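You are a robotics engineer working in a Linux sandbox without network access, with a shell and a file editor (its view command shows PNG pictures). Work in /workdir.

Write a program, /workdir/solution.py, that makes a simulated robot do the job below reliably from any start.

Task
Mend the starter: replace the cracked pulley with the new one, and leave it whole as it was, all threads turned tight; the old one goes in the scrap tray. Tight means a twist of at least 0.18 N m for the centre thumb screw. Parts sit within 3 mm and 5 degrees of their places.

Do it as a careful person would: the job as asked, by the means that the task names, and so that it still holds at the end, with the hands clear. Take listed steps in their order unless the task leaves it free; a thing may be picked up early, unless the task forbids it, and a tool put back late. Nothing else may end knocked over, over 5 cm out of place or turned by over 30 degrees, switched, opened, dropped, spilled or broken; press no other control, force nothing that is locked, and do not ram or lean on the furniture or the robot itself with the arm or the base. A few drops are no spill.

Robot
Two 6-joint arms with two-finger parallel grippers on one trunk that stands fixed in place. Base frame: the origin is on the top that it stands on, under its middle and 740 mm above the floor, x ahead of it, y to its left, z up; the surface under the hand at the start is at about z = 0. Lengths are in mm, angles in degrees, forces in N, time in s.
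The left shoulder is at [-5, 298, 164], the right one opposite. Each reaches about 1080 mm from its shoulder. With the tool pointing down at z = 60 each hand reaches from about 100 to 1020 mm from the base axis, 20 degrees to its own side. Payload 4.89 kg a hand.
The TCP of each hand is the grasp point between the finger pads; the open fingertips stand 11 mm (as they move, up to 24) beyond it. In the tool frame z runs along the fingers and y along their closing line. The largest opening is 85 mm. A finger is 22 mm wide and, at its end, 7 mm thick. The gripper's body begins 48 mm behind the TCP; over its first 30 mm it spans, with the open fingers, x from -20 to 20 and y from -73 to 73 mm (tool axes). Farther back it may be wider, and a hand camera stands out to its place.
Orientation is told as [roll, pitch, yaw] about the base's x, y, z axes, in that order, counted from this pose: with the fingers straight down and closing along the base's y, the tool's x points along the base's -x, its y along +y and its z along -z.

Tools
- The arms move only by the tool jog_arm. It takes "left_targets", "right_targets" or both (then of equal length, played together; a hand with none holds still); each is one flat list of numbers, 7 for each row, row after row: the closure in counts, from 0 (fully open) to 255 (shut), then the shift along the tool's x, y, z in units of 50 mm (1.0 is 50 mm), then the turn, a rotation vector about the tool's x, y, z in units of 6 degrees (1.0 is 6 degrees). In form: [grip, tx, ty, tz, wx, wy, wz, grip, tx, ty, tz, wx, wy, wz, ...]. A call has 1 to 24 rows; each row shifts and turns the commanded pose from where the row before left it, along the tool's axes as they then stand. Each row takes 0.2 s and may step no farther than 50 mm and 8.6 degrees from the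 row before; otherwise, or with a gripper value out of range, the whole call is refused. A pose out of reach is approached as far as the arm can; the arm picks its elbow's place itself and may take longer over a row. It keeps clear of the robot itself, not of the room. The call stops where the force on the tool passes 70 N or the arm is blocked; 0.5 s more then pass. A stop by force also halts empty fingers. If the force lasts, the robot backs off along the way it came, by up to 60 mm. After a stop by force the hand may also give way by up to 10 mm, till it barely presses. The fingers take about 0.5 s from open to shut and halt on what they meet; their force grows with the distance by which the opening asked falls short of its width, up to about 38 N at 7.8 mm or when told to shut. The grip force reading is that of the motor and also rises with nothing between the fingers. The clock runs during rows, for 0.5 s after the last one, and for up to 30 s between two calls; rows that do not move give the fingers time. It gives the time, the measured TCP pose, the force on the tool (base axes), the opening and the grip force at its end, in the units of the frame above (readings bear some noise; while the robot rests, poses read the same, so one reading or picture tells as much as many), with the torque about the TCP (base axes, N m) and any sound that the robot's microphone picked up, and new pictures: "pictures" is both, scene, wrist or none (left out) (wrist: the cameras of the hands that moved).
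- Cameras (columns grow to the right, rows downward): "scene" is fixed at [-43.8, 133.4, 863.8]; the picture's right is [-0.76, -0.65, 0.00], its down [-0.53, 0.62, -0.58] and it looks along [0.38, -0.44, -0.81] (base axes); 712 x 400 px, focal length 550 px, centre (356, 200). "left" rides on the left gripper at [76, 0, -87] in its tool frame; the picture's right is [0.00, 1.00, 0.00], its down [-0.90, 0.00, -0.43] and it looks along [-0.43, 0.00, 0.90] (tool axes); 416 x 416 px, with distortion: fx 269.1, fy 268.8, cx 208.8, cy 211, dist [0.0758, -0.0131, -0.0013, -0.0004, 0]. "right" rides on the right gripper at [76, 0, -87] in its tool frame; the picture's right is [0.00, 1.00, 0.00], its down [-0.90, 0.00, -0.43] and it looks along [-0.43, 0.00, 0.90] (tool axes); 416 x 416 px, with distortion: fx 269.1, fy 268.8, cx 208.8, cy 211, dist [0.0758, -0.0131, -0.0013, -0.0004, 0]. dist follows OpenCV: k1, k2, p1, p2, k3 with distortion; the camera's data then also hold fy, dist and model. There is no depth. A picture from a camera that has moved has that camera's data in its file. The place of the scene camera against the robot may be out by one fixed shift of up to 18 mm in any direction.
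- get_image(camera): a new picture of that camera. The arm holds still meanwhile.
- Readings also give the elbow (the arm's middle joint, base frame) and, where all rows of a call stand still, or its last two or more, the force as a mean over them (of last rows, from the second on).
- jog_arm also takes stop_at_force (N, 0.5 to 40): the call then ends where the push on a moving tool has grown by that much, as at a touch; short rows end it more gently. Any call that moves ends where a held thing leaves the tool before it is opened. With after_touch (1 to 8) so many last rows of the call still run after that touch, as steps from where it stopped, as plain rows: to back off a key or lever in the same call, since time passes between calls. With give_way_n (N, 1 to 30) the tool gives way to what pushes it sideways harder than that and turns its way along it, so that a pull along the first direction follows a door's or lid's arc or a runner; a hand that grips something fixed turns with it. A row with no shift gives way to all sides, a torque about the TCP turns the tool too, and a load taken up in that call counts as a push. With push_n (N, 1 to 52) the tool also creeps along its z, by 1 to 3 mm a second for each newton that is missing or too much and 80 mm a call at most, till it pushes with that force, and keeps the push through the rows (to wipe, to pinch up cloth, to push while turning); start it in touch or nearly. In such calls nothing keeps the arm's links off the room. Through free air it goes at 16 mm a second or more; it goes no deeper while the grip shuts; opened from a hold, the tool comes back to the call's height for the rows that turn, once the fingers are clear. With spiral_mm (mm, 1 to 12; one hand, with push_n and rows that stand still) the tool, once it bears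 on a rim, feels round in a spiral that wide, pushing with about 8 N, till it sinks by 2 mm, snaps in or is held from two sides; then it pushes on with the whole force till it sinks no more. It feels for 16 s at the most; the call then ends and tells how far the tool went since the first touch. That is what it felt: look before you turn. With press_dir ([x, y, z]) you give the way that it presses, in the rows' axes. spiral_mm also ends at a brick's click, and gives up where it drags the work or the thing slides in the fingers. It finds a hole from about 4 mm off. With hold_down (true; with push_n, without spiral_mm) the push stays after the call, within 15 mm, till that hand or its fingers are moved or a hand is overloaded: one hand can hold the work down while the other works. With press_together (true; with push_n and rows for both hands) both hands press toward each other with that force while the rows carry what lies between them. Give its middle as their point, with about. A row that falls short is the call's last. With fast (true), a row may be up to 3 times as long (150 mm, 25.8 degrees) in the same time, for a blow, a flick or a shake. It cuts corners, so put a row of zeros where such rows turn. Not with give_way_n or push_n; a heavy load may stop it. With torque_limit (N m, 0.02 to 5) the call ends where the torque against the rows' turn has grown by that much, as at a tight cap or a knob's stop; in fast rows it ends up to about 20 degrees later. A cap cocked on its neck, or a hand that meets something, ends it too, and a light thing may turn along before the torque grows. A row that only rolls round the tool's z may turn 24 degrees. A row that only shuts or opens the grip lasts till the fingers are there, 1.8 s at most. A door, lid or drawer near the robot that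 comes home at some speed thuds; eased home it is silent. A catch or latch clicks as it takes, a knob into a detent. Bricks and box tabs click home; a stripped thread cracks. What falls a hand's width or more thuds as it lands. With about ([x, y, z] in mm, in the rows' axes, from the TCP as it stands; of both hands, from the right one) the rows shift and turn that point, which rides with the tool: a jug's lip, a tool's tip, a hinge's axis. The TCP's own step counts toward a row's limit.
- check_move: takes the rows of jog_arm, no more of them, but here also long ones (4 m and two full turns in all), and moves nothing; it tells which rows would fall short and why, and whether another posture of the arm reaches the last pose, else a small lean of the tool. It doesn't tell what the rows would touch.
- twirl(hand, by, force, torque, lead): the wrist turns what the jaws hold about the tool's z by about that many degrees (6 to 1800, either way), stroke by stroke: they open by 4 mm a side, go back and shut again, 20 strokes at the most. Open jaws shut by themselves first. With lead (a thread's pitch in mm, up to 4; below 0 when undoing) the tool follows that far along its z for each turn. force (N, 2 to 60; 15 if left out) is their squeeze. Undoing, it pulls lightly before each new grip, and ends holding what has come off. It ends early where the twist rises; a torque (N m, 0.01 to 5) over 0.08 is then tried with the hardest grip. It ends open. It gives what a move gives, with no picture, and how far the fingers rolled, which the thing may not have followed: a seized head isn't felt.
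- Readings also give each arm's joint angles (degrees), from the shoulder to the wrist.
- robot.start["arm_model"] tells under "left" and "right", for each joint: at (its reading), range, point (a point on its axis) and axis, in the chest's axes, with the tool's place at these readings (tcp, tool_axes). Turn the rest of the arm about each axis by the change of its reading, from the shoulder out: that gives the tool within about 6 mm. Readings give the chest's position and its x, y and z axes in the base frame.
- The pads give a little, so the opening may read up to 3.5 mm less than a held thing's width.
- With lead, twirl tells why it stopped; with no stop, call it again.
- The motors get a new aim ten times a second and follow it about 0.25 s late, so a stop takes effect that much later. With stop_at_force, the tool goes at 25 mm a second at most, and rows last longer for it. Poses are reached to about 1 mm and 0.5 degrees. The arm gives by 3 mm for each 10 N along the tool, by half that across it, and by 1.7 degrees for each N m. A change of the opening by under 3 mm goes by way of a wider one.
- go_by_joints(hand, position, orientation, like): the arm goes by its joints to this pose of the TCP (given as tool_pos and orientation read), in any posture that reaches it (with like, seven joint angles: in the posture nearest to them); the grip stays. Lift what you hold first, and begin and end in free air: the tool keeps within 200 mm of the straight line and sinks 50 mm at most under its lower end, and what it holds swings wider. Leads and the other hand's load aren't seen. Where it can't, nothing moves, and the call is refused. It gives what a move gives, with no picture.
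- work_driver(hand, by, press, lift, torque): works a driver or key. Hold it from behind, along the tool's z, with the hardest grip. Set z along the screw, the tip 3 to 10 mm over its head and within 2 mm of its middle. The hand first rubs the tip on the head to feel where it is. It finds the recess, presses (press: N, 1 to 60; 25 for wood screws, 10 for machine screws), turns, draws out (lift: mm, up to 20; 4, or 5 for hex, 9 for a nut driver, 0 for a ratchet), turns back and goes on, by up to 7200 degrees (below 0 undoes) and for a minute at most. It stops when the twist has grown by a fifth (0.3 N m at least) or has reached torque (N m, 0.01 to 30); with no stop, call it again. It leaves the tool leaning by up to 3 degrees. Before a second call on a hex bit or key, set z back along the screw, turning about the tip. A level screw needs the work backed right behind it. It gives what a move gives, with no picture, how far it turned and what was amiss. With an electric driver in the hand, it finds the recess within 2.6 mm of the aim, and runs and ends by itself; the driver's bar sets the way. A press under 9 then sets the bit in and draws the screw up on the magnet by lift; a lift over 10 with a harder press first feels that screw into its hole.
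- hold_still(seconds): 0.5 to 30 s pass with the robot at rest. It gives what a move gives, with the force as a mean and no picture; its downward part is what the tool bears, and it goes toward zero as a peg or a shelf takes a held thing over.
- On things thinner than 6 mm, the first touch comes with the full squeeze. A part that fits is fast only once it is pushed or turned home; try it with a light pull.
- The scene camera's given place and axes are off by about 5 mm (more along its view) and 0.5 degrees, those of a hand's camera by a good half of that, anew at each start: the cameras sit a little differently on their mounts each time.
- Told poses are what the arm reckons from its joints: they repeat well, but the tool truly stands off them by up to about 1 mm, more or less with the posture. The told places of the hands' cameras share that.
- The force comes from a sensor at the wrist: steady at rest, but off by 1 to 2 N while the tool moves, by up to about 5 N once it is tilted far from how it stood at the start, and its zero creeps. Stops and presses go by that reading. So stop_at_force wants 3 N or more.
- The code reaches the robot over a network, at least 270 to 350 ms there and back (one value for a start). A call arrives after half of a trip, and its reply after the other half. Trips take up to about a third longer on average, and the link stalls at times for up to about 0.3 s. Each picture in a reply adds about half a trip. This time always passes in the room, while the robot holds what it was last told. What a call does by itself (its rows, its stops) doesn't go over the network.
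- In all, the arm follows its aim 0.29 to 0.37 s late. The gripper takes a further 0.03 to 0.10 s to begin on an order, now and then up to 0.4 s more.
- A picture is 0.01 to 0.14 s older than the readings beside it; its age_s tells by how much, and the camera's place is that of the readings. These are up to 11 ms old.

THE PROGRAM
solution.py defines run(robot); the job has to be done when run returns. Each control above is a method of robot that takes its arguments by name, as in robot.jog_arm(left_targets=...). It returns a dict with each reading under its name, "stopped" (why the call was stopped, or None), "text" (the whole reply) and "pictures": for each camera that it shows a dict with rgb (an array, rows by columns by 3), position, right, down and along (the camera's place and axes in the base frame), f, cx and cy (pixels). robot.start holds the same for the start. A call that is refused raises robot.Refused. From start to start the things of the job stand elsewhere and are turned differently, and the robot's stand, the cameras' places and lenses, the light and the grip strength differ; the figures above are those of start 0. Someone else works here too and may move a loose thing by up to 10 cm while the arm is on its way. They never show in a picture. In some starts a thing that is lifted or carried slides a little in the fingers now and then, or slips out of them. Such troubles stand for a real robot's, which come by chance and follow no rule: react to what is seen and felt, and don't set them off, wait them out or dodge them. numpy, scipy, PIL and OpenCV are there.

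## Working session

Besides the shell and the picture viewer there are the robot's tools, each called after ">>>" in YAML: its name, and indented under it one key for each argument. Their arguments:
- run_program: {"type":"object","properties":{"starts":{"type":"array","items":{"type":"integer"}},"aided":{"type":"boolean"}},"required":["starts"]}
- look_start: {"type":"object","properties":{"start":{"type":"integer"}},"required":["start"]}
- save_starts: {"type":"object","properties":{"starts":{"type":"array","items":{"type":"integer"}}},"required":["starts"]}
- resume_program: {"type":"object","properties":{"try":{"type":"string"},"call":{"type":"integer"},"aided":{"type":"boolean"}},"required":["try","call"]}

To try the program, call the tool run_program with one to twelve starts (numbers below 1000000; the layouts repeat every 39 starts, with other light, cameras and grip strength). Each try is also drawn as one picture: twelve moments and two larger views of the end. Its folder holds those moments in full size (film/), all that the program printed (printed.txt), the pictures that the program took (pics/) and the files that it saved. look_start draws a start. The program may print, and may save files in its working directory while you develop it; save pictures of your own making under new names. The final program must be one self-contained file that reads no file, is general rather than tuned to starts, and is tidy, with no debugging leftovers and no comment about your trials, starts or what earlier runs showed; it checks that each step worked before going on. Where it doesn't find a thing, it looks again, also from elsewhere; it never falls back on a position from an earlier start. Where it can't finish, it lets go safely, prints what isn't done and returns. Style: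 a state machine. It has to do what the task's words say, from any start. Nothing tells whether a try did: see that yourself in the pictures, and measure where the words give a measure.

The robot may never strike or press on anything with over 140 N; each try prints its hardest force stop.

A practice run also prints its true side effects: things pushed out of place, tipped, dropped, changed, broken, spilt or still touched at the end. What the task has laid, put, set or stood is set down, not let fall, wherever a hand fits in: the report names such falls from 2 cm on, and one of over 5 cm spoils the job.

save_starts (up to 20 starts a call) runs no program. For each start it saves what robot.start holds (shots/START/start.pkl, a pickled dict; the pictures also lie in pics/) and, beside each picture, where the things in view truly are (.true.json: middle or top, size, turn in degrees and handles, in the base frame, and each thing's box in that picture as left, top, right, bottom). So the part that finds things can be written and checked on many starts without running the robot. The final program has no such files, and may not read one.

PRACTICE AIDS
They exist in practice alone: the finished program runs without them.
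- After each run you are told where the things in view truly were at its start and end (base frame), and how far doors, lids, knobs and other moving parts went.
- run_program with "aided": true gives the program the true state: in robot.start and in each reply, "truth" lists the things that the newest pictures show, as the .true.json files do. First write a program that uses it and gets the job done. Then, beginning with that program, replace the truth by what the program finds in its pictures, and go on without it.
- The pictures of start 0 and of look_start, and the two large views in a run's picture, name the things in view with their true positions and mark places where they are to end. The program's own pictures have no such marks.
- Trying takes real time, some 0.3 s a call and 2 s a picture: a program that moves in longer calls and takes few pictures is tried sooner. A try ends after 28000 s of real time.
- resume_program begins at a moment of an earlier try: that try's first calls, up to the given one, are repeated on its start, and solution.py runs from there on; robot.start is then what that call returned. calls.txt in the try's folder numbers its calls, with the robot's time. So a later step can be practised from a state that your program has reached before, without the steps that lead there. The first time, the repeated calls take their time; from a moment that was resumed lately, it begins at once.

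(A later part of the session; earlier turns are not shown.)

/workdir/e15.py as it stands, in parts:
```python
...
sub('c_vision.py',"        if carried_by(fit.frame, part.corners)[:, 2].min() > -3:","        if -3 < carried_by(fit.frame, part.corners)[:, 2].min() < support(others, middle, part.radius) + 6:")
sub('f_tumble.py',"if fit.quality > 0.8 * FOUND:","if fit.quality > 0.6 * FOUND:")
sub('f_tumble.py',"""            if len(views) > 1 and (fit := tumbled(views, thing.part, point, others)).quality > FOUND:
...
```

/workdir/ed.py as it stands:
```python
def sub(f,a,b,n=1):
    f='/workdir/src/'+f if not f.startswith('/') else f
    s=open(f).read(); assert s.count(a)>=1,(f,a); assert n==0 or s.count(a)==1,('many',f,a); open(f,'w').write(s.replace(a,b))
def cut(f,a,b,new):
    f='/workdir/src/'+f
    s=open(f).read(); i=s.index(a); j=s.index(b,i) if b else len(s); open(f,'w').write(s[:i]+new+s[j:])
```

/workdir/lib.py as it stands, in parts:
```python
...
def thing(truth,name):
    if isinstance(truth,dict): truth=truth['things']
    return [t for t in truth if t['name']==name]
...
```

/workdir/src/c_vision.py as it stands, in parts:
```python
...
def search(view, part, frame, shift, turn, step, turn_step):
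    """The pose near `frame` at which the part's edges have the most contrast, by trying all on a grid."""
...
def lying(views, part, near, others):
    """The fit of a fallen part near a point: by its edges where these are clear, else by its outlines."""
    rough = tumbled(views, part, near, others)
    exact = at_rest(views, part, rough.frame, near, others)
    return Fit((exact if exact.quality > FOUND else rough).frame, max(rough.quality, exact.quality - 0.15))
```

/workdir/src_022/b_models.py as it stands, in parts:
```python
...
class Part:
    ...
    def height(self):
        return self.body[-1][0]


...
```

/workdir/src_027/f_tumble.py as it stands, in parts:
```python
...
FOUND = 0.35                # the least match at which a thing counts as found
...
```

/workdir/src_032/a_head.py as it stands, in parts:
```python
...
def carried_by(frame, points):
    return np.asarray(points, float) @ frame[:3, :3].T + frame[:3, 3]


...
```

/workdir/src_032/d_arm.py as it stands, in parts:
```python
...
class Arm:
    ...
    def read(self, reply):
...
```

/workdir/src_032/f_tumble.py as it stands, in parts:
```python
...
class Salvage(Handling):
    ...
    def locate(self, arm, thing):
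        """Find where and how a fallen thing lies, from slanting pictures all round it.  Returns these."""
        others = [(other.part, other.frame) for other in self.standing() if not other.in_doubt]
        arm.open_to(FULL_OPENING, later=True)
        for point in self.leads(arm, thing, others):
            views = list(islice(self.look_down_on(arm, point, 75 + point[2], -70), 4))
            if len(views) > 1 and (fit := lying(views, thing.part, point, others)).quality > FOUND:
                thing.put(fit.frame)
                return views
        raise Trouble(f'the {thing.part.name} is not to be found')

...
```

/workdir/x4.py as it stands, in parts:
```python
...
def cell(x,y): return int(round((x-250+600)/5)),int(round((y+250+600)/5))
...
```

View /workdir/v/a.png

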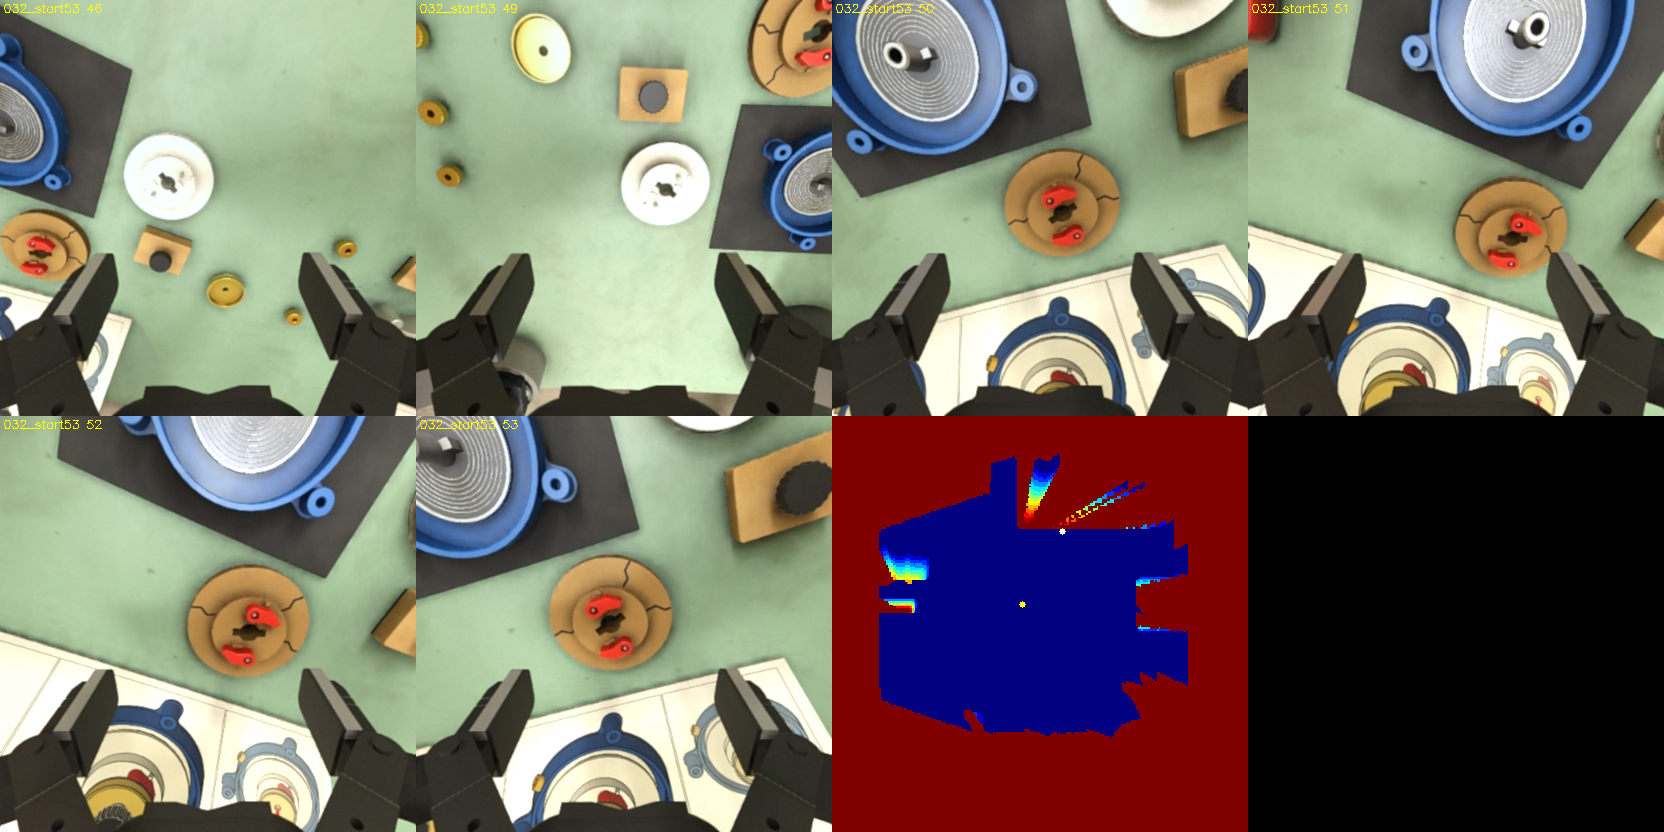

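```bash
cd /workdir; python - <<'E'
from ed import sub
sub('f_tumble.py',"""            if len(views) > 1 and (fit := lying(views, thing.part, point, others)).quality > FOUND \\
                    and self.room.height[self.room.cell(carried_by(fit.frame, thing.part.middle))] < 80:
""","""            if len(views) > 1 and (fit := lying(views, thing.part, point, others)).quality > FOUND:
""")
E
diff -r src src_032; grep -n -E "STATE|TROUBLE|NOTE|look" runs/032_start41/log.txt | cut -c1-160 | awk '/slipped/ {p=1} p' | head -70; grep -c . runs/032_start41/log.txt
```

```text
diff -r src/c_vision.py src_032/c_vision.py
309c309
<     `others` are the known parts with their poses.  A match in fewer than three pictures counts for less.
---
>     `others` are the known parts with their poses.
325c325
<                 scores += weight * outline_contrast(view, blurred, corners, offset).reshape(scores.shape) / max(len(views), 3)
---
>                 scores += weight * outline_contrast(view, blurred, corners, offset).reshape(scores.shape) / len(views)
79: 185.6 TROUBLE stow_screw the thumb screw slipped out of the fingers
81: 185.6 STATE find_fallen
83: 188.5   look 10 left [ 267.4 -334.3  199.8   -0.4    0.1 -141.5]
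85: 193.1   look 11 left [ 266.9 -373.5  199.4   -0.3    0.  -221.4]
87: 199.7   look 12 left [ 229.7 -327.5  199.7   -0.     0.1  -61.7]
89: 205.5   look 13 left [ 228.6 -379.   199.9    0.3   -0.3   58.5]
101: 242.2   look 14 left [ 293.1 -368.1   89.5   -0.1    0.1 -101.5]
104: 246.0   look 15 left [ 246.  -282.5   98.8   -0.1    0.1 -101.5]
106: 250.9   look 16 left [ 302.4 -353.    98.3    0.1    0.2 -181.3]
108: 254.6   look 17 left [ 286.9 -307.5   98.5    0.1   -0.3 -141.6]
110: 259.1   look 18 left [ 198.6 -289.9   98.5   -0.1    0.   -61.6]
112: 259.1   NOTE rest q0.38 tilt 65 ERR [-1.3 -1.8 -4. ] T64
114: 266.2   look 19 left [ 245.3 -267.6   85.7   -0.1    0.   -61.6]
117: 274.7   look 20 left [ 288.9 -398.8   85.7    0.     0.    98.4]
120: 283.4   look 21 left [ 292.5 -261.5   86.     0.1    0.  -101.4]
122: 287.9   look 22 left [ 213.7 -303.3   86.2    0.1    0.1  -21.6]
124: 287.9   NOTE rest q0.23 tilt 180 ERR [61.2  5.8  0.5] T64
126: 297.2   look 23 left [ 261.9 -265.9  130.    -0.    -0.1 -101.5]
128: 302.8   look 24 left [ 311.9 -413.4  130.1   -0.    -0.2 -221.5]
130: 309.3   look 25 left [ 201.8 -275.4  130.6   -0.3    0.   -61.7]
142: 340.4   look 26 left [ 199.  -350.7  101.6   -0.1    0.  -141.7]
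149: 346.0   look 27 left [ 157.8 -325.4  101.3    0.2   -0.  -101.5]
151: 346.0   NOTE rest q0.40 tilt 90 ERR [-88.  -31.7   2.5] T64
153: 351.1   look 28 left [ 216.8 -306.2  130.4    0.2   -0.  -101.5]
155: 355.5   look 29 left [ 272.8 -377.5  130.1   -0.1    0.2 -181.6]
157: 359.0   look 30 left [ 257.6 -331.9  130.5    0.2   -0.  -141.8]
159: 363.5   look 31 left [ 169.6 -313.8  130.3    0.1   -0.   -61.4]
161: 363.5   NOTE ready False tilt 65 
163: 363.5 STATE right_fallen
168: 380.0 TROUBLE right_fallen the fingers met something on their way down
170: 380.0 STATE find_fallen
173: 390.9   look 32 left [ 275.9 -455.4   99.9   -0.2   -0.1 -225.7]
175: 395.3   look 33 left [ 285.8 -366.6   98.1   -0.    -0.2 -145.9]
177: 398.9   look 34 left [ 246.5 -338.2   98.1    0.2    0.  -105.6]
179: 398.9   NOTE rest q0.43 tilt 90 ERR [ 27.3 -56.1  26.9] T64
181: 405.6   look 35 left [ 235.7 -376.1  199.5    0.2    0.1 -105.6]
183: 410.1   look 36 left [ 257.3 -408.   199.9    0.     0.1 -185.6]
186: 419.8   look 37 left [ 210.2 -430.1  200.     0.1    0.1   54.3]
188: 423.5   look 38 left [ 230.  -435.   200.1    0.2    0.2   94.4]
201: 461.8   look 39 left [ 298.6 -339.3   89.6   -0.1   -0.1 -105.2]
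203: 465.3   look 40 left [ 250.7 -343.9   90.    -0.1   -0.2  -65.6]
209: 465.3   NOTE rest q0.41 tilt 65 ERR [ 55.4 -67.2  -5.6] T64
211: 472.6   look 41 left [ 250.9 -364.6   87.2   -0.1   -0.1  -65.6]
213: 476.2   look 42 left [ 298.7 -362.1   87.1   -0.1   -0.1 -105.6]
215: 480.6   look 43 left [ 217.1 -398.4   87.4    0.1   -0.1  -25.5]
217: 480.6   NOTE rest q0.38 tilt 65 ERR [ 54.9 -84.9  -4.7] T64
219: 487.2   look 44 left [ 217.1 -402.    87.3    0.1   -0.1  -25.5]
221: 491.7   look 45 left [ 299.1 -365.2   87.2   -0.1   -0.2 -105.6]
223: 495.2   look 46 left [ 251.2 -368.9   87.7   -0.    -0.   -65.7]
225: 495.2   NOTE rest q0.40 tilt 65 ERR [ 54.9 -91.8  -4.6] T64
227: 501.9   look 47 left [ 190.8 -323.5  129.5   -0.    -0.   -65.7]
229: 506.5   look 48 left [ 301.5 -354.4  129.8   -0.     0.1 -145.4]
231: 510.1   look 49 left [ 252.  -318.9  130.     0.1   -0.1 -105.8]
243: 542.8   look 50 left [ 246.9 -337.5   99.9    0.1   -0.1 -105.8]
245: 547.3   look 51 left [ 297.2 -412.1  100.    -0.2    0.1 -185.5]
247: 550.9   look 52 left [ 285.9 -365.5  100.1    0.    -0.  -145.9]
249: 555.4   look 53 left [ 198.8 -340.9  100.3   -0.2    0.1  -65.8]
251: 555.4   NOTE rest q0.49 tilt 65 ERR [ 18.9 -56.7   9.1] T64
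253: 563.1   look 54 left [ 179.7 -263.6   91.9    0.     0.1  -65.9]
255: 567.6   look 55 left [ 266.4 -288.2   92.    -0.2    0.2 -145.6]
258: 577.7   look 56 left [ 213.3 -396.5   92.3    0.     0.    93.9]
261: 589.5   look 57 left [ 257.4 -378.1   92.4   -0.2    0.1 -226. ]
263: 589.5   NOTE rest q0.44 tilt 65 ERR [-1.6 -0.1  0.9] T64
265: 601.5   look 58 left [ 268.8 -413.6   91.9   -0.2   -0.1  -65.8]
267: 604.9   look 59 left [ 235.8 -446.6   92.7   -0.1   -0.1  -26.4]
269: 604.9   NOTE rest q0.35 tilt 65 ERR [  40.  -116.8    6.3] T64
271: 612.4   look 60 left [283.4  60.5 329.   -0.   -0.2 -90.5]
273: 615.6   look 61 left [ 282.  -119.4  329.4   -0.1   -0.3  -90.5]
275: 619.1   look 62 left [ 280.5 -299.3  329.3   -0.    -0.1  -90. ]
277: 622.6   look 63 left [ 471.2 -259.9  330.2   -0.    -0.2  -90. ]
1189
```

```bash
cd /workdir; grep -E "TUMBLE" runs/032_start41/log.txt | sed 's/  */ /g' | cut -c1-170 | head -60
```

```text
 205.5 TUMBLE thumb_screw 10 13 230.0 -348.0 17.0 q0.23 [ 223.1 -346.6 20.1] tilt 71 ERR [ 8.1 -5.6 8.1] {'centre': [215.0, -341.0, 12.0], 'tilt': 64}
 205.5 TUMBLE thumb_screw 10 13 266.0 -376.0 23.0 q0.17 [ 272.9 -370.8 28.3] tilt 72 ERR [ 57.9 -29.8 16.3] {'centre': [215.0, -341.0, 12.0], 'tilt': 64}
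 205.5 TUMBLE thumb_screw 10 13 274.0 -452.0 23.0 q0.20 [ 270. -435.3 9.8] tilt 72 ERR [ 55. -94.3 -2.2] {'centre': [215.0, -341.0, 12.0], 'tilt': 64}
 205.5 TUMBLE thumb_screw 10 13 278.0 -408.0 11.0 q0.19 [ 289.8 -438. 17.1] tilt 110 ERR [ 74.8 -97. 5.1] {'centre': [215.0, -341.0, 12.0], 'tilt': 64}
 205.5 TUMBLE thumb_screw 10 13 130.0 -328.0 5.0 q0.12 [ 136.1 -323.2 17.7] tilt 124 ERR [-78.9 17.8 5.7] {'centre': [215.0, -341.0, 12.0], 'tilt': 64}
 205.5 TUMBLE thumb_screw 10 13 278.0 -332.0 5.0 q0.13 [ 277.2 -340.1 8.2] tilt 67 ERR [62.2 0.9 -3.8] {'centre': [215.0, -341.0, 12.0], 'tilt': 64}
 205.5 TUMBLE thumb_screw 10 13 134.0 -400.0 17.0 q0.13 [ 155.6 -403.6 14.7] tilt 51 ERR [-59.4 -62.6 2.7] {'centre': [215.0, -341.0, 12.0], 'tilt': 64}
 205.5 TUMBLE thumb_screw 10 13 94.0 -368.0 29.0 q0.16 [ 103.9 -359.7 25.9] tilt 61 ERR [-111.1 -18.7 13.9] {'centre': [215.0, -341.0, 12.0], 'tilt': 64}
 205.5 TUMBLE thumb_screw 11 13 278.0 -512.0 5.0 q0.12 [ 270. -496.2 8.4] tilt 69 ERR [ 55. -155.2 -3.6] {'centre': [215.0, -341.0, 12.0], 'tilt': 64}
 205.5 TUMBLE thumb_screw 10 13 170.0 -328.0 5.0 q0.12 [ 136.1 -323.2 17.8] tilt 125 ERR [-78.9 17.8 5.8] {'centre': [215.0, -341.0, 12.0], 'tilt': 64}
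 259.1 TUMBLE thumb_screw 15 18 232.0 -351.0 24.0 q0.29 [ 213.7 -341. 9.5] tilt 73 ERR [-1.3 0. -2.5] {'centre': [215.0, -341.0, 12.0], 'tilt': 64}
 287.9 TUMBLE thumb_screw 19 22 279.0 -330.0 11.0 q0.12 [ 269.9 -326.8 7.9] tilt 65 ERR [54.9 14.2 -4.1] {'centre': [215.0, -341.0, 12.0], 'tilt': 64}
 309.3 TUMBLE thumb_screw 23 25 222.0 -336.0 5.0 q0.32 [ 214.1 -342. 9.7] tilt 77 ERR [-0.9 -1. -2.3] {'centre': [215.0, -341.0, 12.0], 'tilt': 64}
 309.3 TUMBLE thumb_screw 23 25 274.0 -332.0 5.0 q0.12 [ 271.4 -325.9 9.4] tilt 74 ERR [56.4 15.1 -2.6] {'centre': [215.0, -341.0, 12.0], 'tilt': 64}
 309.3 TUMBLE thumb_screw 23 25 274.0 -396.0 5.0 q0.14 [ 278.5 -384.8 16.6] tilt 85 ERR [ 63.5 -43.8 4.6] {'centre': [215.0, -341.0, 12.0], 'tilt': 64}
 309.3 TUMBLE thumb_screw 23 25 266.0 -364.0 11.0 q0.15 [ 260.4 -374.6 14.6] tilt 42 ERR [ 45.4 -33.6 2.6] {'centre': [215.0, -341.0, 12.0], 'tilt': 64}
 309.3 TUMBLE thumb_screw 23 25 178.0 -332.0 5.0 q0.28 [ 211. -343.6 12.5] tilt 80 ERR [-4. -2.6 0.5] {'centre': [215.0, -341.0, 12.0], 'tilt': 64}
 309.3 TUMBLE thumb_screw 24 25 286.0 -428.0 5.0 q0.17 [ 269.9 -427.8 9.7] tilt 76 ERR [ 54.9 -86.8 -2.3] {'centre': [215.0, -341.0, 12.0], 'tilt': 64}
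 309.3 TUMBLE thumb_screw 25 25 278.0 -460.0 5.0 q0.24 [ 282.4 -440.1 33.4] tilt 98 ERR [ 67.4 -99.1 21.4] {'centre': [215.0, -341.0, 12.0], 'tilt': 64}
 309.3 TUMBLE thumb_screw 24 25 222.0 -424.0 17.0 q0.15 [ 230.2 -407.5 13. ] tilt 35 ERR [ 15.2 -66.5 1. ] {'centre': [215.0, -341.0, 12.0], 'tilt': 64}
 309.3 TUMBLE thumb_screw 25 25 134.0 -392.0 11.0 q0.20 [ 150.7 -389.8 18.9] tilt 51 ERR [-64.3 -48.8 6.9] {'centre': [215.0, -341.0, 12.0], 'tilt': 64}
 309.3 TUMBLE thumb_screw 24 25 202.0 -384.0 53.0 q0.19 [ 204.7 -367.4 50.3] tilt 31 ERR [-10.3 -26.4 38.3] {'centre': [215.0, -341.0, 12.0], 'tilt': 64}
 346.0 TUMBLE thumb_screw 26 27 144.0 -394.0 26.0 q0.19 [ 127.8 -369.6 11.7] tilt 67 ERR [-87.2 -28.6 -0.3] {'centre': [215.0, -341.0, 12.0], 'tilt': 64}
 363.5 TUMBLE thumb_screw 28 31 203.0 -375.0 55.0 q0.17 [ 228.6 -402.8 16.7] tilt 35 ERR [ 13.6 -61.8 4.7] {'centre': [215.0, -341.0, 12.0], 'tilt': 64}
 398.9 TUMBLE thumb_screw 32 34 227.0 -406.0 24.0 q0.15 [ 240.2 -401.1 27.6] tilt 66 ERR [ 25.2 -60.1 15.6] {'centre': [215.0, -341.0, 12.0], 'tilt': 64}
 423.5 TUMBLE thumb_screw 35 38 229.0 -352.0 23.0 q0.26 [ 223.3 -345.3 18.8] tilt 68 ERR [ 8.3 -4.3 6.8] {'centre': [215.0, -341.0, 12.0], 'tilt': 64}
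 423.5 TUMBLE thumb_screw 35 38 269.0 -380.0 29.0 q0.18 [ 269.6 -399.2 12.1] tilt 65 ERR [ 54.6 -58.2 0.1] {'centre': [215.0, -341.0, 12.0], 'tilt': 64}
 423.5 TUMBLE thumb_screw 35 38 269.0 -460.0 29.0 q0.20 [ 270.2 -434. 10. ] tilt 71 ERR [ 55.2 -93. -2. ] {'centre': [215.0, -341.0, 12.0], 'tilt': 64}
 423.5 TUMBLE thumb_screw 35 38 281.0 -428.0 5.0 q0.20 [ 270.3 -434.5 9.2] tilt 71 ERR [ 55.3 -93.5 -2.8] {'centre': [215.0, -341.0, 12.0], 'tilt': 64}
 423.5 TUMBLE thumb_screw 35 38 133.0 -332.0 5.0 q0.11 [ 136.1 -323.7 17.9] tilt 125 ERR [-78.9 17.3 5.9] {'centre': [215.0, -341.0, 12.0], 'tilt': 64}
 423.5 TUMBLE thumb_screw 35 38 229.0 -488.0 23.0 q0.17 [ 223.1 -475.5 13.2] tilt 83 ERR [ 8.1 -134.5 1.2] {'centre': [215.0, -341.0, 12.0], 'tilt': 64}
 423.5 TUMBLE thumb_screw 35 38 281.0 -332.0 5.0 q0.13 [ 271. -343.1 8.7] tilt 70 ERR [56. -2.1 -3.3] {'centre': [215.0, -341.0, 12.0], 'tilt': 64}
 423.5 TUMBLE thumb_screw 35 38 281.0 -512.0 5.0 q0.12 [ 269.7 -507. 8. ] tilt 66 ERR [ 54.7 -166. -4. ] {'centre': [215.0, -341.0, 12.0], 'tilt': 64}
 423.5 TUMBLE thumb_screw 35 38 129.0 -512.0 5.0 q0.13 [ 123.2 -506.2 18.2] tilt 127 ERR [ -91.8 -165.2 6.2] {'centre': [215.0, -341.0, 12.0], 'tilt': 64}
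 423.5 TUMBLE thumb_screw 35 38 133.0 -400.0 17.0 q0.15 [ 160.3 -401.4 17.4] tilt 57 ERR [-54.7 -60.4 5.4] {'centre': [215.0, -341.0, 12.0], 'tilt': 64}
 465.3 TUMBLE thumb_screw 39 40 280.0 -407.0 14.0 q0.19 [ 270.9 -420.9 12.6] tilt 80 ERR [ 55.9 -79.9 0.6] {'centre': [215.0, -341.0, 12.0], 'tilt': 64}
 480.6 TUMBLE thumb_screw 41 43 280.0 -429.0 12.0 q0.16 [ 264.6 -430.1 13.4] tilt 51 ERR [ 49.6 -89.1 1.4] {'centre': [215.0, -341.0, 12.0], 'tilt': 64}
 495.2 TUMBLE thumb_screw 44 46 280.0 -432.0 12.0 q0.16 [ 270.7 -416.9 9.6] tilt 73 ERR [ 55.7 -75.9 -2.4] {'centre': [215.0, -341.0, 12.0], 'tilt': 64}
 510.1 TUMBLE thumb_screw 47 49 225.0 -340.0 5.0 q0.28 [ 213.4 -339.3 10.4] tilt 73 ERR [-1.6 1.7 -1.6] {'centre': [215.0, -341.0, 12.0], 'tilt': 64}
 510.1 TUMBLE thumb_screw 47 49 273.0 -388.0 11.0 q0.15 [ 270.7 -370. 22.7] tilt 50 ERR [ 55.7 -29. 10.7] {'centre': [215.0, -341.0, 12.0], 'tilt': 64}
 510.1 TUMBLE thumb_screw 47 49 281.0 -332.0 5.0 q0.15 [ 268. -314.8 10.7] tilt 84 ERR [53. 26.2 -1.3] {'centre': [215.0, -341.0, 12.0], 'tilt': 64}
 510.1 TUMBLE thumb_screw 48 49 129.0 -328.0 5.0 q0.17 [ 135.7 -321.5 17.7] tilt 123 ERR [-79.3 19.5 5.7] {'centre': [215.0, -341.0, 12.0], 'tilt': 64}
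 510.1 TUMBLE thumb_screw 47 49 277.0 -452.0 5.0 q0.14 [ 263.2 -453.7 10.1] tilt 64 ERR [ 48.2 -112.7 -1.9] {'centre': [215.0, -341.0, 12.0], 'tilt': 64}
 510.1 TUMBLE thumb_screw 47 49 217.0 -420.0 17.0 q0.17 [ 226.2 -406.1 13.5] tilt 30 ERR [ 11.2 -65.1 1.5] {'centre': [215.0, -341.0, 12.0], 'tilt': 64}
 510.1 TUMBLE thumb_screw 47 49 193.0 -320.0 23.0 q0.35 [ 210.6 -332.2 24.7] tilt 42 ERR [-4.4 8.8 12.7] {'centre': [215.0, -341.0, 12.0], 'tilt': 64}
 510.1 TUMBLE thumb_screw 48 49 269.0 -484.0 5.0 q0.30 [ 307.7 -481. 17.4] tilt 89 ERR [ 92.7 -140. 5.4] {'centre': [215.0, -341.0, 12.0], 'tilt': 64}
 510.1 TUMBLE thumb_screw 47 49 285.0 -420.0 5.0 q0.14 [ 269.6 -409.4 10.5] tilt 73 ERR [ 54.6 -68.4 -1.5] {'centre': [215.0, -341.0, 12.0], 'tilt': 64}
 510.1 TUMBLE thumb_screw 47 49 197.0 -360.0 5.0 q0.28 [ 212. -344. 8.3] tilt 66 ERR [-3. -3. -3.7] {'centre': [215.0, -341.0, 12.0], 'tilt': 64}
 555.4 TUMBLE thumb_screw 50 53 227.0 -405.0 26.0 q0.15 [ 226.4 -404.6 15.3] tilt 27 ERR [ 11.4 -63.6 3.3] {'centre': [215.0, -341.0, 12.0], 'tilt': 64}
 589.5 TUMBLE thumb_screw 54 57 209.0 -328.0 17.0 q0.34 [ 214.1 -340.9 11.7] tilt 65 ERR [-0.9 0.1 -0.3] {'centre': [215.0, -341.0, 12.0], 'tilt': 64}
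 604.9 TUMBLE thumb_screw 58 59 298.0 -477.0 17.0 q0.22 [ 261.2 -461.8 9.8] tilt 62 ERR [ 46.2 -120.8 -2.2] {'centre': [215.0, -341.0, 12.0], 'tilt': 64}
 639.5 TUMBLE thumb_screw 63 66 275.0 -330.0 5.0 q0.14 [ 276.4 -322.4 14.3] tilt 11 ERR [61.4 18.6 2.3] {'centre': [215.0, -341.0, 12.0], 'tilt': 64}
 639.5 TUMBLE thumb_screw 63 66 223.0 -342.0 5.0 q0.19 [ 213.3 -338.1 21.1] tilt 122 ERR [-1.7 2.9 9.1] {'centre': [215.0, -341.0, 12.0], 'tilt': 64}
 639.5 TUMBLE thumb_screw 63 66 171.0 -326.0 11.0 q0.12 [ 171.9 -322.9 12.2] tilt 43 ERR [-43.1 18.1 0.2] {'centre': [215.0, -341.0, 12.0], 'tilt': 64}
 639.5 TUMBLE thumb_screw 63 66 279.0 -438.0 17.0 q0.15 [ 268.2 -445. 10.3] tilt 80 ERR [ 53.2 -104. -1.7] {'centre': [215.0, -341.0, 12.0], 'tilt': 64}
 639.5 TUMBLE thumb_screw 63 66 275.0 -398.0 11.0 q0.15 [ 288.5 -421.3 19.6] tilt 85 ERR [ 73.5 -80.3 7.6] {'centre': [215.0, -341.0, 12.0], 'tilt': 64}
 639.5 TUMBLE thumb_screw 62 66 163.0 -214.0 23.0 q0.14 [ 173.6 -214.6 11.1] tilt 77 ERR [-41.4 126.4 -0.9] {'centre': [215.0, -341.0, 12.0], 'tilt': 64}
 639.5 TUMBLE thumb_screw 64 66 271.0 -470.0 5.0 q0.16 [ 268.1 -436.4 12.6] tilt 83 ERR [ 53.1 -95.4 0.6] {'centre': [215.0, -341.0, 12.0], 'tilt': 64}
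 639.5 TUMBLE thumb_screw 63 66 267.0 -366.0 35.0 q0.14 [ 270.2 -370.7 24.2] tilt 55 ERR [ 55.2 -29.7 12.2] {'centre': [215.0, -341.0, 12.0], 'tilt': 64}
 639.5 TUMBLE thumb_screw 64 66 131.0 -326.0 11.0 q0.13 [ 130.3 -319.3 16.2] tilt 112 ERR [-84.7 21.7 4.2] {'centre': [215.0, -341.0, 12.0], 'tilt': 64}
```

```bash
cd /workdir; cat > x6.py <<'E'
import re,glob,numpy as np
R=[]
for f in sorted(glob.glob('runs/03[0-2]_start*/log.txt')+glob.glob('runs/02[89]_start*/log.txt')):
    L=open(f).read().split('\n')
    for a,b in zip(L,L[1:]):
        if 'TUMBLE' in a and 'NOTE rest' in b and 'ERR' in b:
            w=a.split(); e=np.linalg.norm(np.array(re.search(r'ERR \[(.*?)\]',b)[1].split(),float)); e0=np.linalg.norm(np.array(re.search(r'ERR \[(.*?)\]',a)[1].split(),float))
            R.append((w[2],min(e,e0)<10,float(re.search(r' q(\S+)',a)[1]),float(re.search(r' q(\S+)',b)[1]),int(w[4])-int(w[3])+1,f.split('/')[1]))
for name in ('pawl','thumb_screw'):
    for hit in (True,False):
        print(name,hit,' '.join('%.2f/%.2f%s'%(r[2],r[3],'' if r[4]==4 else '(%d)'%r[4]) for r in sorted(R,key=lambda r:-r[2]) if r[0]==name and r[1]==hit))
E
python x6.py
```

```text
pawl True 0.60/0.74 0.58/0.69 0.58/0.82 0.55/0.60 0.54/0.87 0.47/0.76 0.47/0.74 0.47/0.75 0.46/0.65 0.46/0.70 0.46/0.75 0.45/0.73 0.45/0.74 0.45/0.55 0.44/0.71 0.42/0.72
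pawl False 
thumb_screw True 0.71/0.85 0.65/0.86 0.64/0.54 0.63/0.79 0.62/0.83 0.62/0.84 0.61/0.82 0.60/0.81 0.60/0.82 0.56/0.84 0.56/0.81 0.55/0.82 0.55/0.81 0.54/0.82 0.54/0.89 0.54/0.71 0.53/0.83 0.53/0.81 0.52/0.86 0.52/0.86 0.51/0.87 0.50/0.86 0.49/0.80 0.48/0.78 0.40/0.99 0.39/0.99 0.38/0.99 0.37/0.99 0.37/0.99 0.36/0.98 0.36/0.98 0.36/0.93 0.34/0.44 0.33/0.98 0.33/0.81 0.33/0.37(3) 0.33/0.93 0.32/0.99 0.32/0.33 0.31/0.36 0.31/0.35 0.31/0.36 0.30/0.36(3) 0.30/0.44 0.29/0.73 0.29/0.38 0.29/0.38 0.28/0.33(3) 0.28/0.44 0.27/0.37 0.27/0.37 0.27/0.42 0.26/0.40 0.26/0.41 0.25/0.38
thumb_screw False 0.36/0.32 0.32/0.31 0.22/0.35(2) 0.21/0.21 0.21/0.40(2) 0.20/0.32(3) 0.20/0.34(2) 0.20/0.42(2) 0.19/0.31 0.19/0.40(2) 0.19/0.41(2) 0.19/0.44 0.19/0.36 0.19/0.38(3) 0.18/0.39(2) 0.18/0.28 0.18/0.33(3) 0.18/0.43 0.18/0.34(2) 0.17/0.00 0.17/0.31 0.17/0.45(3) 0.17/0.49(3) 0.17/0.41 0.17/0.41(3) 0.17/0.47 0.17/0.39 0.17/0.26(3) 0.17/0.31 0.17/0.44 0.17/0.44 0.16/0.38(3) 0.16/0.40(3) 0.16/0.28(3) 0.16/0.45 0.16/0.30 0.16/0.31 0.16/0.28(3) 0.16/0.35 0.16/0.33 0.15/0.24 0.15/0.43(3) 0.15/0.49 0.15/0.49 0.15/0.22(3) 0.15/0.48(3) 0.15/0.25(3) 0.14/0.31 0.14/0.45 0.14/0.31(3) 0.12/0.23
```

```bash
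cd /workdir; grep -B1 -h -E "NOTE rest q0.3[12]" runs/0{28,29,30,31,32}_start*/log.txt | grep -A1 -E "TUMBLE.* q0.3[26]" | sed 's/  */ /g' | cut -c1-200; python - <<'E'
from ed import sub
sub('c_vision.py',"max(rough.quality, exact.quality - 0.15))","max(rough.quality + 0.3 * exact.quality, exact.quality - 0.25))")
E
./build.sh y_drop
```

```text
1227.3 TUMBLE thumb_screw 144 147 202.0 -324.0 18.0 q0.36 [ 209.4 -334.8 20.5] tilt 53 ERR [-5.6 6.2 8.5] {'centre': [215.0, -341.0, 12.0], 'tilt': 64}
1227.3 NOTE rest q0.32 tilt 90 ERR [-15.6 6.1 2.1] T64
--
1261.2 TUMBLE thumb_screw 148 151 206.0 -327.0 27.0 q0.32 [ 210.6 -330.8 22.3] tilt 51 ERR [-4.4 9.2 10.3] {'centre': [215.0, -340.0, 12.0], 'tilt': 65}
1261.2 NOTE rest q0.31 tilt 90 ERR [-7.7 6.5 5. ] T65
1913 solution.py
grep: runs/028_start*/log.txt: No such file or directory
grep: runs/029_start*/log.txt: No such file or directory
grep: runs/030_start*/log.txt: No such file or directory
```

>>> run_program:
  starts: [80,92,48,61,45,67]
  aided: true

```text
start 80: the program ran to its end; ended at 1421 s after 749 calls; force stops 0; side effects: none; picture: runs/033_start80/film.png
truly, at the start (base frame, mm): recoil starter housing middle [205.0, -420.0, 24.0], turned -90.0 degrees; friction plate middle [215.0, -420.0, 47.0], turned -90.0 degrees; centre thumb screw middle [215.0, -420.0, 50.0], turned -90.0 degrees; cracked pulley middle [215.0, -420.0, 28.0], turned -90.0 degrees; scrap top [210.0, -640.0, 4.0], turned -90.0 degrees; gear case cover middle [312.0, 127.0, 22.0], turned -90.0 degrees; case thumb nut middle [267.0, -25.0, 8.0], turned -90.0 degrees; scrap tray middle [210.0, -640.0, 14.0], turned -90.0 degrees
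truly, at the end (base frame, mm): recoil starter housing middle [206.0, -419.0, 24.0], turned -90.0 degrees; new pulley middle [216.0, -419.0, 28.0], turned -91.0 degrees; starter pawl middle [234.0, -426.0, 39.0], turned -92.0 degrees; starter pawl middle [199.0, -412.0, 39.0], turned 90.0 degrees; friction plate middle [216.0, -419.0, 47.0], turned -91.0 degrees; centre thumb screw middle [216.0, -419.0, 50.0], turned -158.0 degrees; cracked pulley middle [211.0, -639.0, 20.0], turned -74.0 degrees; scrap top [210.0, -640.0, 4.0], turned -90.0 degrees; scrap tray middle [210.0, -640.0, 14.0], turned -90.0 degrees; leaflet middle [527.0, 400.0, 133.0], turned -90.0 degrees; leaflet middle [472.0, -412.0, 133.0], turned -87.0 degrees
stow_screw: the thumb screw slipped out of the fingers
right_fallen: the thumb screw slipped out of the fingers
fit_pulley: the new pulley slipped out of the fingers
fit_pawls: the pawl slipped out of the fingers
fit_pawls: the fingers did not close on the pawl
start_screw: the thumb screw slipped out of the fingers
scrap_pulley: the cracked pulley slipped out of the fingers
The starter is mended, and the old pulley is in the scrap tray.

start 92: the program ran to its end; ended at 1111 s after 618 calls; force stops 0; side effects: none; picture: runs/033_start92/film.png
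truly, at the start (base frame, mm): recoil starter housing middle [305.0, -370.0, 24.0], turned -90.0 degrees; new pulley middle [256.0, -149.0, 16.0], turned -144.0 degrees; starter pawl middle [333.0, -377.0, 39.0], turned -90.0 degrees; starter pawl middle [297.0, -363.0, 39.0], turned 90.0 degrees; friction plate middle [315.0, -370.0, 47.0], turned -90.0 degrees; centre thumb screw middle [315.0, -370.0, 50.0], turned -90.0 degrees; cracked pulley middle [315.0, -370.0, 28.0], turned -90.0 degrees; scrap top [310.0, -590.0, 4.0], turned -90.0 degrees; leaflet middle [625.0, -391.0, 133.0], turned -90.0 degrees; case thumb nut middle [367.0, 25.0, 8.0], turned -90.0 degrees; case thumb nut middle [429.0, 25.0, 8.0], turned -90.0 degrees; case thumb nut middle [305.0, 25.0, 8.0], turned -90.0 degrees; screw stand middle [395.0, -180.0, 10.0], turned -90.0 degrees; scrap tray middle [310.0, -590.0, 14.0], turned -90.0 degrees; grease stopper middle [305.0, 135.0, 17.0], turned -90.0 degrees; gear case cover middle [412.0, 177.0, 22.0], turned -90.0 degrees
truly, at the end (base frame, mm): recoil starter housing middle [304.0, -369.0, 24.0], turned -90.0 degrees; new pulley middle [315.0, -369.0, 28.0], turned -90.0 degrees; starter pawl middle [332.0, -375.0, 39.0], turned -90.0 degrees; starter pawl middle [297.0, -362.0, 39.0], turned 91.0 degrees; friction plate middle [314.0, -369.0, 47.0], turned -93.0 degrees; centre thumb screw middle [314.0, -369.0, 50.0], turned 59.0 degrees; cracked pulley middle [310.0, -591.0, 20.0], turned -90.0 degrees; scrap top [310.0, -590.0, 4.0], turned -90.0 degrees; scrap tray middle [310.0, -590.0, 14.0], turned -90.0 degrees; gear case cover middle [412.0, 177.0, 22.0], turned -90.0 degrees; leaflet middle [627.0, 450.0, 133.0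], turned -90.0 degrees; leaflet middle [625.0, -391.0, 133.0], turned -90.0 degrees; case thumb nut middle [429.0, 25.0, 8.0], turned -90.0 degrees; case thumb nut middle [367.0, 25.0, 8.0], turned -90.0 degrees; case thumb nut middle [305.0, 25.0, 8.0], turned -90.0 degrees
remove_plate: the friction plate slipped out of the fingers
remove_pulley: the cracked pulley slipped out of the fingers
fit_pawls: the pawl slipped out of the fingers
fit_plate: the friction plate slipped out of the fingers
fit_pawls: the pawl does not sit right
start_screw: the thumb screw slipped out of the fingers
The starter is mended, and the old pulley is in the scrap tray.

start 48: the program ran to its end; ended at 671 s after 337 calls; force stops 0; side effects: none; picture: runs/033_start48/film.png
truly, at the start (base frame, mm): recoil starter housing middle [205.0, -420.0, 24.0], turned -90.0 degrees; new pulley middle [159.0, -187.0, 16.0], turned -110.0 degrees; starter pawl middle [197.0, -413.0, 39.0], turned 90.0 degrees; friction plate middle [215.0, -420.0, 47.0], turned -90.0 degrees; centre thumb screw middle [215.0, -420.0, 50.0], turned -90.0 degrees; cracked pulley middle [215.0, -420.0, 28.0], turned -90.0 degrees; scrap top [210.0, -640.0, 4.0], turned -90.0 degrees; case thumb nut middle [329.0, -25.0, 8.0], turned -90.0 degrees; gear case cover middle [312.0, 127.0, 22.0], turned -90.0 degrees; screw stand middle [295.0, -230.0, 10.0], turned -90.0 degrees; leaflet middle [465.0, -378.0, 133.0], turned -86.0 degrees; scrap tray middle [210.0, -640.0, 14.0], turned -90.0 degrees; throttle lockout lever middle [67.0, -1186.0, 10.0], turned -84.0 degrees; upper handle shell middle [223.0, -1218.0, 7.0], turned -86.0 degrees
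truly, at the end (base frame, mm): recoil starter housing middle [204.0, -421.0, 24.0], turned -90.0 degrees; friction plate middle [214.0, -420.0, 47.0], turned -90.0 degrees; centre thumb screw middle [441.0, -30.0, 9.0], turned 89.0 degrees; cracked pulley middle [214.0, -421.0, 28.0], turned -90.0 degrees; scrap top [210.0, -640.0, 4.0], turned -90.0 degrees; case thumb nut middle [329.0, -25.0, 8.0], turned -90.0 degrees; case thumb nut middle [267.0, -25.0, 8.0], turned -90.0 degrees; screw stand middle [295.0, -230.0, 10.0], turned -89.0 degrees; gear case cover middle [312.0, 127.0, 22.0], turned -90.0 degrees; leaflet middle [465.0, -378.0, 133.0], turned -86.0 degrees
stow_screw: the thumb screw slipped out of the fingers
right_fallen: the fingers met something on their way down
right_fallen: the fingers met something on their way down
right_fallen: the fingers met something on their way down
right_fallen: the fingers met something on their way down
the thumb screw does not come to stand upright
Not done: fitting the new pulley; fitting the pawls; closing the starter and tightening its screw; putting the old pulley in the scrap tray

start 61: the program ran to its end; ended at 2044 s after 1511 calls; force stops 0; side effects: none; picture: runs/033_start61/film.png
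truly, at the start (base frame, mm): recoil starter housing middle [205.0, -420.0, 24.0], turned -90.0 degrees; new pulley middle [112.0, -198.0, 16.0], turned 146.0 degrees; starter pawl middle [197.0, -413.0, 39.0], turned 90.0 degrees; friction plate middle [215.0, -420.0, 47.0], turned -90.0 degrees; centre thumb screw middle [215.0, -420.0, 50.0], turned -90.0 degrees; cracked pulley middle [215.0, -420.0, 28.0], turned -90.0 degrees; scrap top [210.0, -640.0, 4.0], turned -90.0 degrees; case thumb nut middle [329.0, -25.0, 8.0], turned -90.0 degrees; case thumb nut middle [267.0, -25.0, 8.0], turned -90.0 degrees; gear case cover middle [312.0, 127.0, 22.0], turned -90.0 degrees; case thumb nut middle [205.0, -25.0, 8.0], turned -90.0 degrees; screw stand middle [295.0, -230.0, 10.0], turned -90.0 degrees; scrap tray middle [210.0, -640.0, 14.0], turned -90.0 degrees; pin block middle [205.0, 140.0, 7.0], turned -90.0 degrees; throttle lockout lever middle [68.0, -1186.0, 10.0], turned -84.0 degrees; upper handle shell middle [223.0, -1218.0, 7.0], turned -86.0 degrees
truly, at the end (base frame, mm): recoil starter housing middle [206.0, -420.0, 24.0], turned -90.0 degrees; new pulley middle [216.0, -420.0, 28.0], turned 90.0 degrees; starter pawl middle [234.0, -426.0, 39.0], turned -90.0 degrees; starter pawl middle [199.0, -413.0, 39.0], turned 91.0 degrees; friction plate middle [216.0, -420.0, 47.0], turned -81.0 degrees; centre thumb screw middle [216.0, -420.0, 50.0], turned 64.0 degrees; cracked pulley middle [211.0, -640.0, 20.0], turned -90.0 degrees; scrap top [210.0, -640.0, 4.0], turned -90.0 degrees; scrap tray middle [210.0, -640.0, 14.0], turned -90.0 degrees; leaflet middle [452.0, -428.0, 133.0], turned -95.0 degrees; gear case cover middle [312.0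, 127.0, 22.0], turned -90.0 degrees
stow_screw: the thumb screw slipped out of the fingers
remove_plate: the friction plate slipped out of the fingers
remove_pulley: the cracked pulley slipped out of the fingers
fit_pulley: the new pulley slipped out of the fingers
fit_pawls: the pawl slipped out of the fingers
fit_pawls: the pawl slipped out of the fingers
fit_pawls: the pawl slipped out of the fingers
start_screw: the thumb screw slipped out of the fingers
The starter is mended, and the old pulley is in the scrap tray.

start 45: the program ran to its end; ended at 1516 s after 954 calls; force stops 0; side effects: none; picture: runs/033_start45/film.png
truly, at the start (base frame, mm): recoil starter housing middle [309.0, -369.0, 24.0], turned -82.0 degrees; new pulley middle [273.0, -160.0, 16.0], turned 39.0 degrees; friction plate middle [319.0, -368.0, 47.0], turned -82.0 degrees; centre thumb screw middle [319.0, -368.0, 50.0], turned -82.0 degrees; cracked pulley middle [319.0, -368.0, 28.0], turned -82.0 degrees; scrap top [310.0, -590.0, 4.0], turned -90.0 degrees; case thumb nut middle [429.0, 25.0, 8.0], turned -90.0 degrees; leaflet middle [613.0, -438.0, 133.0], turned -95.0 degrees; case thumb nut middle [367.0, 25.0, 8.0], turned -90.0 degrees; screw stand middle [395.0, -180.0, 10.0], turned -90.0 degrees; case thumb nut middle [305.0, 25.0, 8.0], turned -90.0 degrees; gear case cover middle [412.0, 177.0, 22.0], turned -90.0 degrees; grease stopper middle [305.0, 135.0, 17.0], turned -90.0 degrees; scrap tray middle [310.0, -590.0, 14.0], turned -90.0 degrees; pin block middle [305.0, 190.0, 7.0], turned -90.0 degrees
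truly, at the end (base frame, mm): recoil starter housing middle [311.0, -368.0, 24.0], turned -83.0 degrees; new pulley middle [321.0, -366.0, 28.0], turned 96.0 degrees; starter pawl middle [339.0, -371.0, 39.0], turned -84.0 degrees; starter pawl middle [303.0, -361.0, 39.0], turned 97.0 degrees; friction plate middle [321.0, -367.0, 47.0], turned -146.0 degrees; centre thumb screw middle [320.0, -367.0, 50.0], turned -164.0 degrees; cracked pulley middle [311.0, -589.0, 20.0], turned -165.0 degrees; scrap top [310.0, -590.0, 4.0], turned -90.0 degrees; scrap tray middle [310.0, -590.0, 14.0], turned -90.0 degrees; gear case cover middle [412.0, 177.0, 22.0], turned -90.0 degrees; leaflet middle [627.0, 450.0, 133.0], turned -90.0 degrees; leaflet middle [613.0, -438.0, 133.0], turned -95.0 degrees; gear case base middle [369.0, 452.0, 31.0], turned -90.0 degrees
remove_plate: the friction plate slipped out of the fingers
right_fallen: the friction plate slipped out of the fingers
remove_pulley: the cracked pulley slipped out of the fingers
fit_pulley: the new pulley slipped out of the fingers
fit_pawls: the pawl slipped out of the fingers
fit_pawls: the pawl slipped out of the fingers
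scrap_pulley: the cracked pulley slipped out of the fingers
The starter is mended, and the old pulley is in the scrap tray.

start 67: the program ran to its end; ended at 1014 s after 526 calls; force stops 0; side effects: none; picture: runs/033_start67/film.png
truly, at the start (base frame, mm): recoil starter housing middle [305.0, -320.0, 24.0], turned -90.0 degrees; new pulley middle [180.0, -107.0, 16.0], turned 88.0 degrees; starter pawl middle [333.0, -327.0, 39.0], turned -90.0 degrees; starter pawl middle [297.0, -313.0, 39.0], turned 90.0 degrees; friction plate middle [315.0, -320.0, 47.0], turned -90.0 degrees; centre thumb screw middle [315.0, -320.0, 50.0], turned -90.0 degrees; cracked pulley middle [315.0, -320.0, 28.0], turned -90.0 degrees; scrap top [310.0, -540.0, 4.0], turned -90.0 degrees; leaflet middle [601.0, -186.0, 133.0], turned -98.0 degrees; screw stand middle [395.0, -130.0, 10.0], turned -90.0 degrees; scrap tray middle [310.0, -540.0, 14.0], turned -90.0 degrees; case thumb nut middle [429.0, 75.0, 8.0], turned -90.0 degrees; case thumb nut middle [367.0, 75.0, 8.0], turned -90.0 degrees; case thumb nut middle [305.0, 75.0, 8.0], turned -90.0 degrees; gear case cover middle [412.0, 227.0, 22.0], turned -90.0 degrees; grease stopper middle [305.0, 185.0, 17.0], turned -90.0 degrees
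truly, at the end (base frame, mm): recoil starter housing middle [305.0, -320.0, 24.0], turned -90.0 degrees; new pulley middle [314.0, -319.0, 28.0], turned 90.0 degrees; starter pawl middle [296.0, -313.0, 39.0], turned 91.0 degrees; friction plate middle [314.0, -319.0, 47.0], turned -89.0 degrees; centre thumb screw middle [315.0, -319.0, 50.0], turned -171.0 degrees; cracked pulley middle [310.0, -541.0, 20.0], turned -90.0 degrees; scrap top [310.0, -540.0, 4.0], turned -90.0 degrees; scrap tray middle [310.0, -540.0, 14.0], turned -90.0 degrees; gear case cover middle [412.0, 227.0, 22.0], turned -90.0 degrees; grease stopper middle [305.0, 185.0, 17.0], turned -90.0 degrees; leaflet middle [627.0, 500.0, 133.0], turned -90.0 degrees; pin block middle [305.0, 240.0, 7.0], turned -90.0 degrees; case thumb nut middle [429.0, 75.0, 8.0], turned -90.0 degrees; case thumb nut middle [367.0, 75.0, 8.0], turned -90.0 degrees; case thumb nut middle [305.0, 75.0, 8.0], turned -90.0 degrees
stow_screw: the thumb screw slipped out of the fingers
fit_pulley: the new pulley slipped out of the fingers
fit_plate: the friction plate slipped out of the fingers
start_screw: the thumb screw slipped out of the fingers
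The starter is mended, and the old pulley is in the scrap tray.
```

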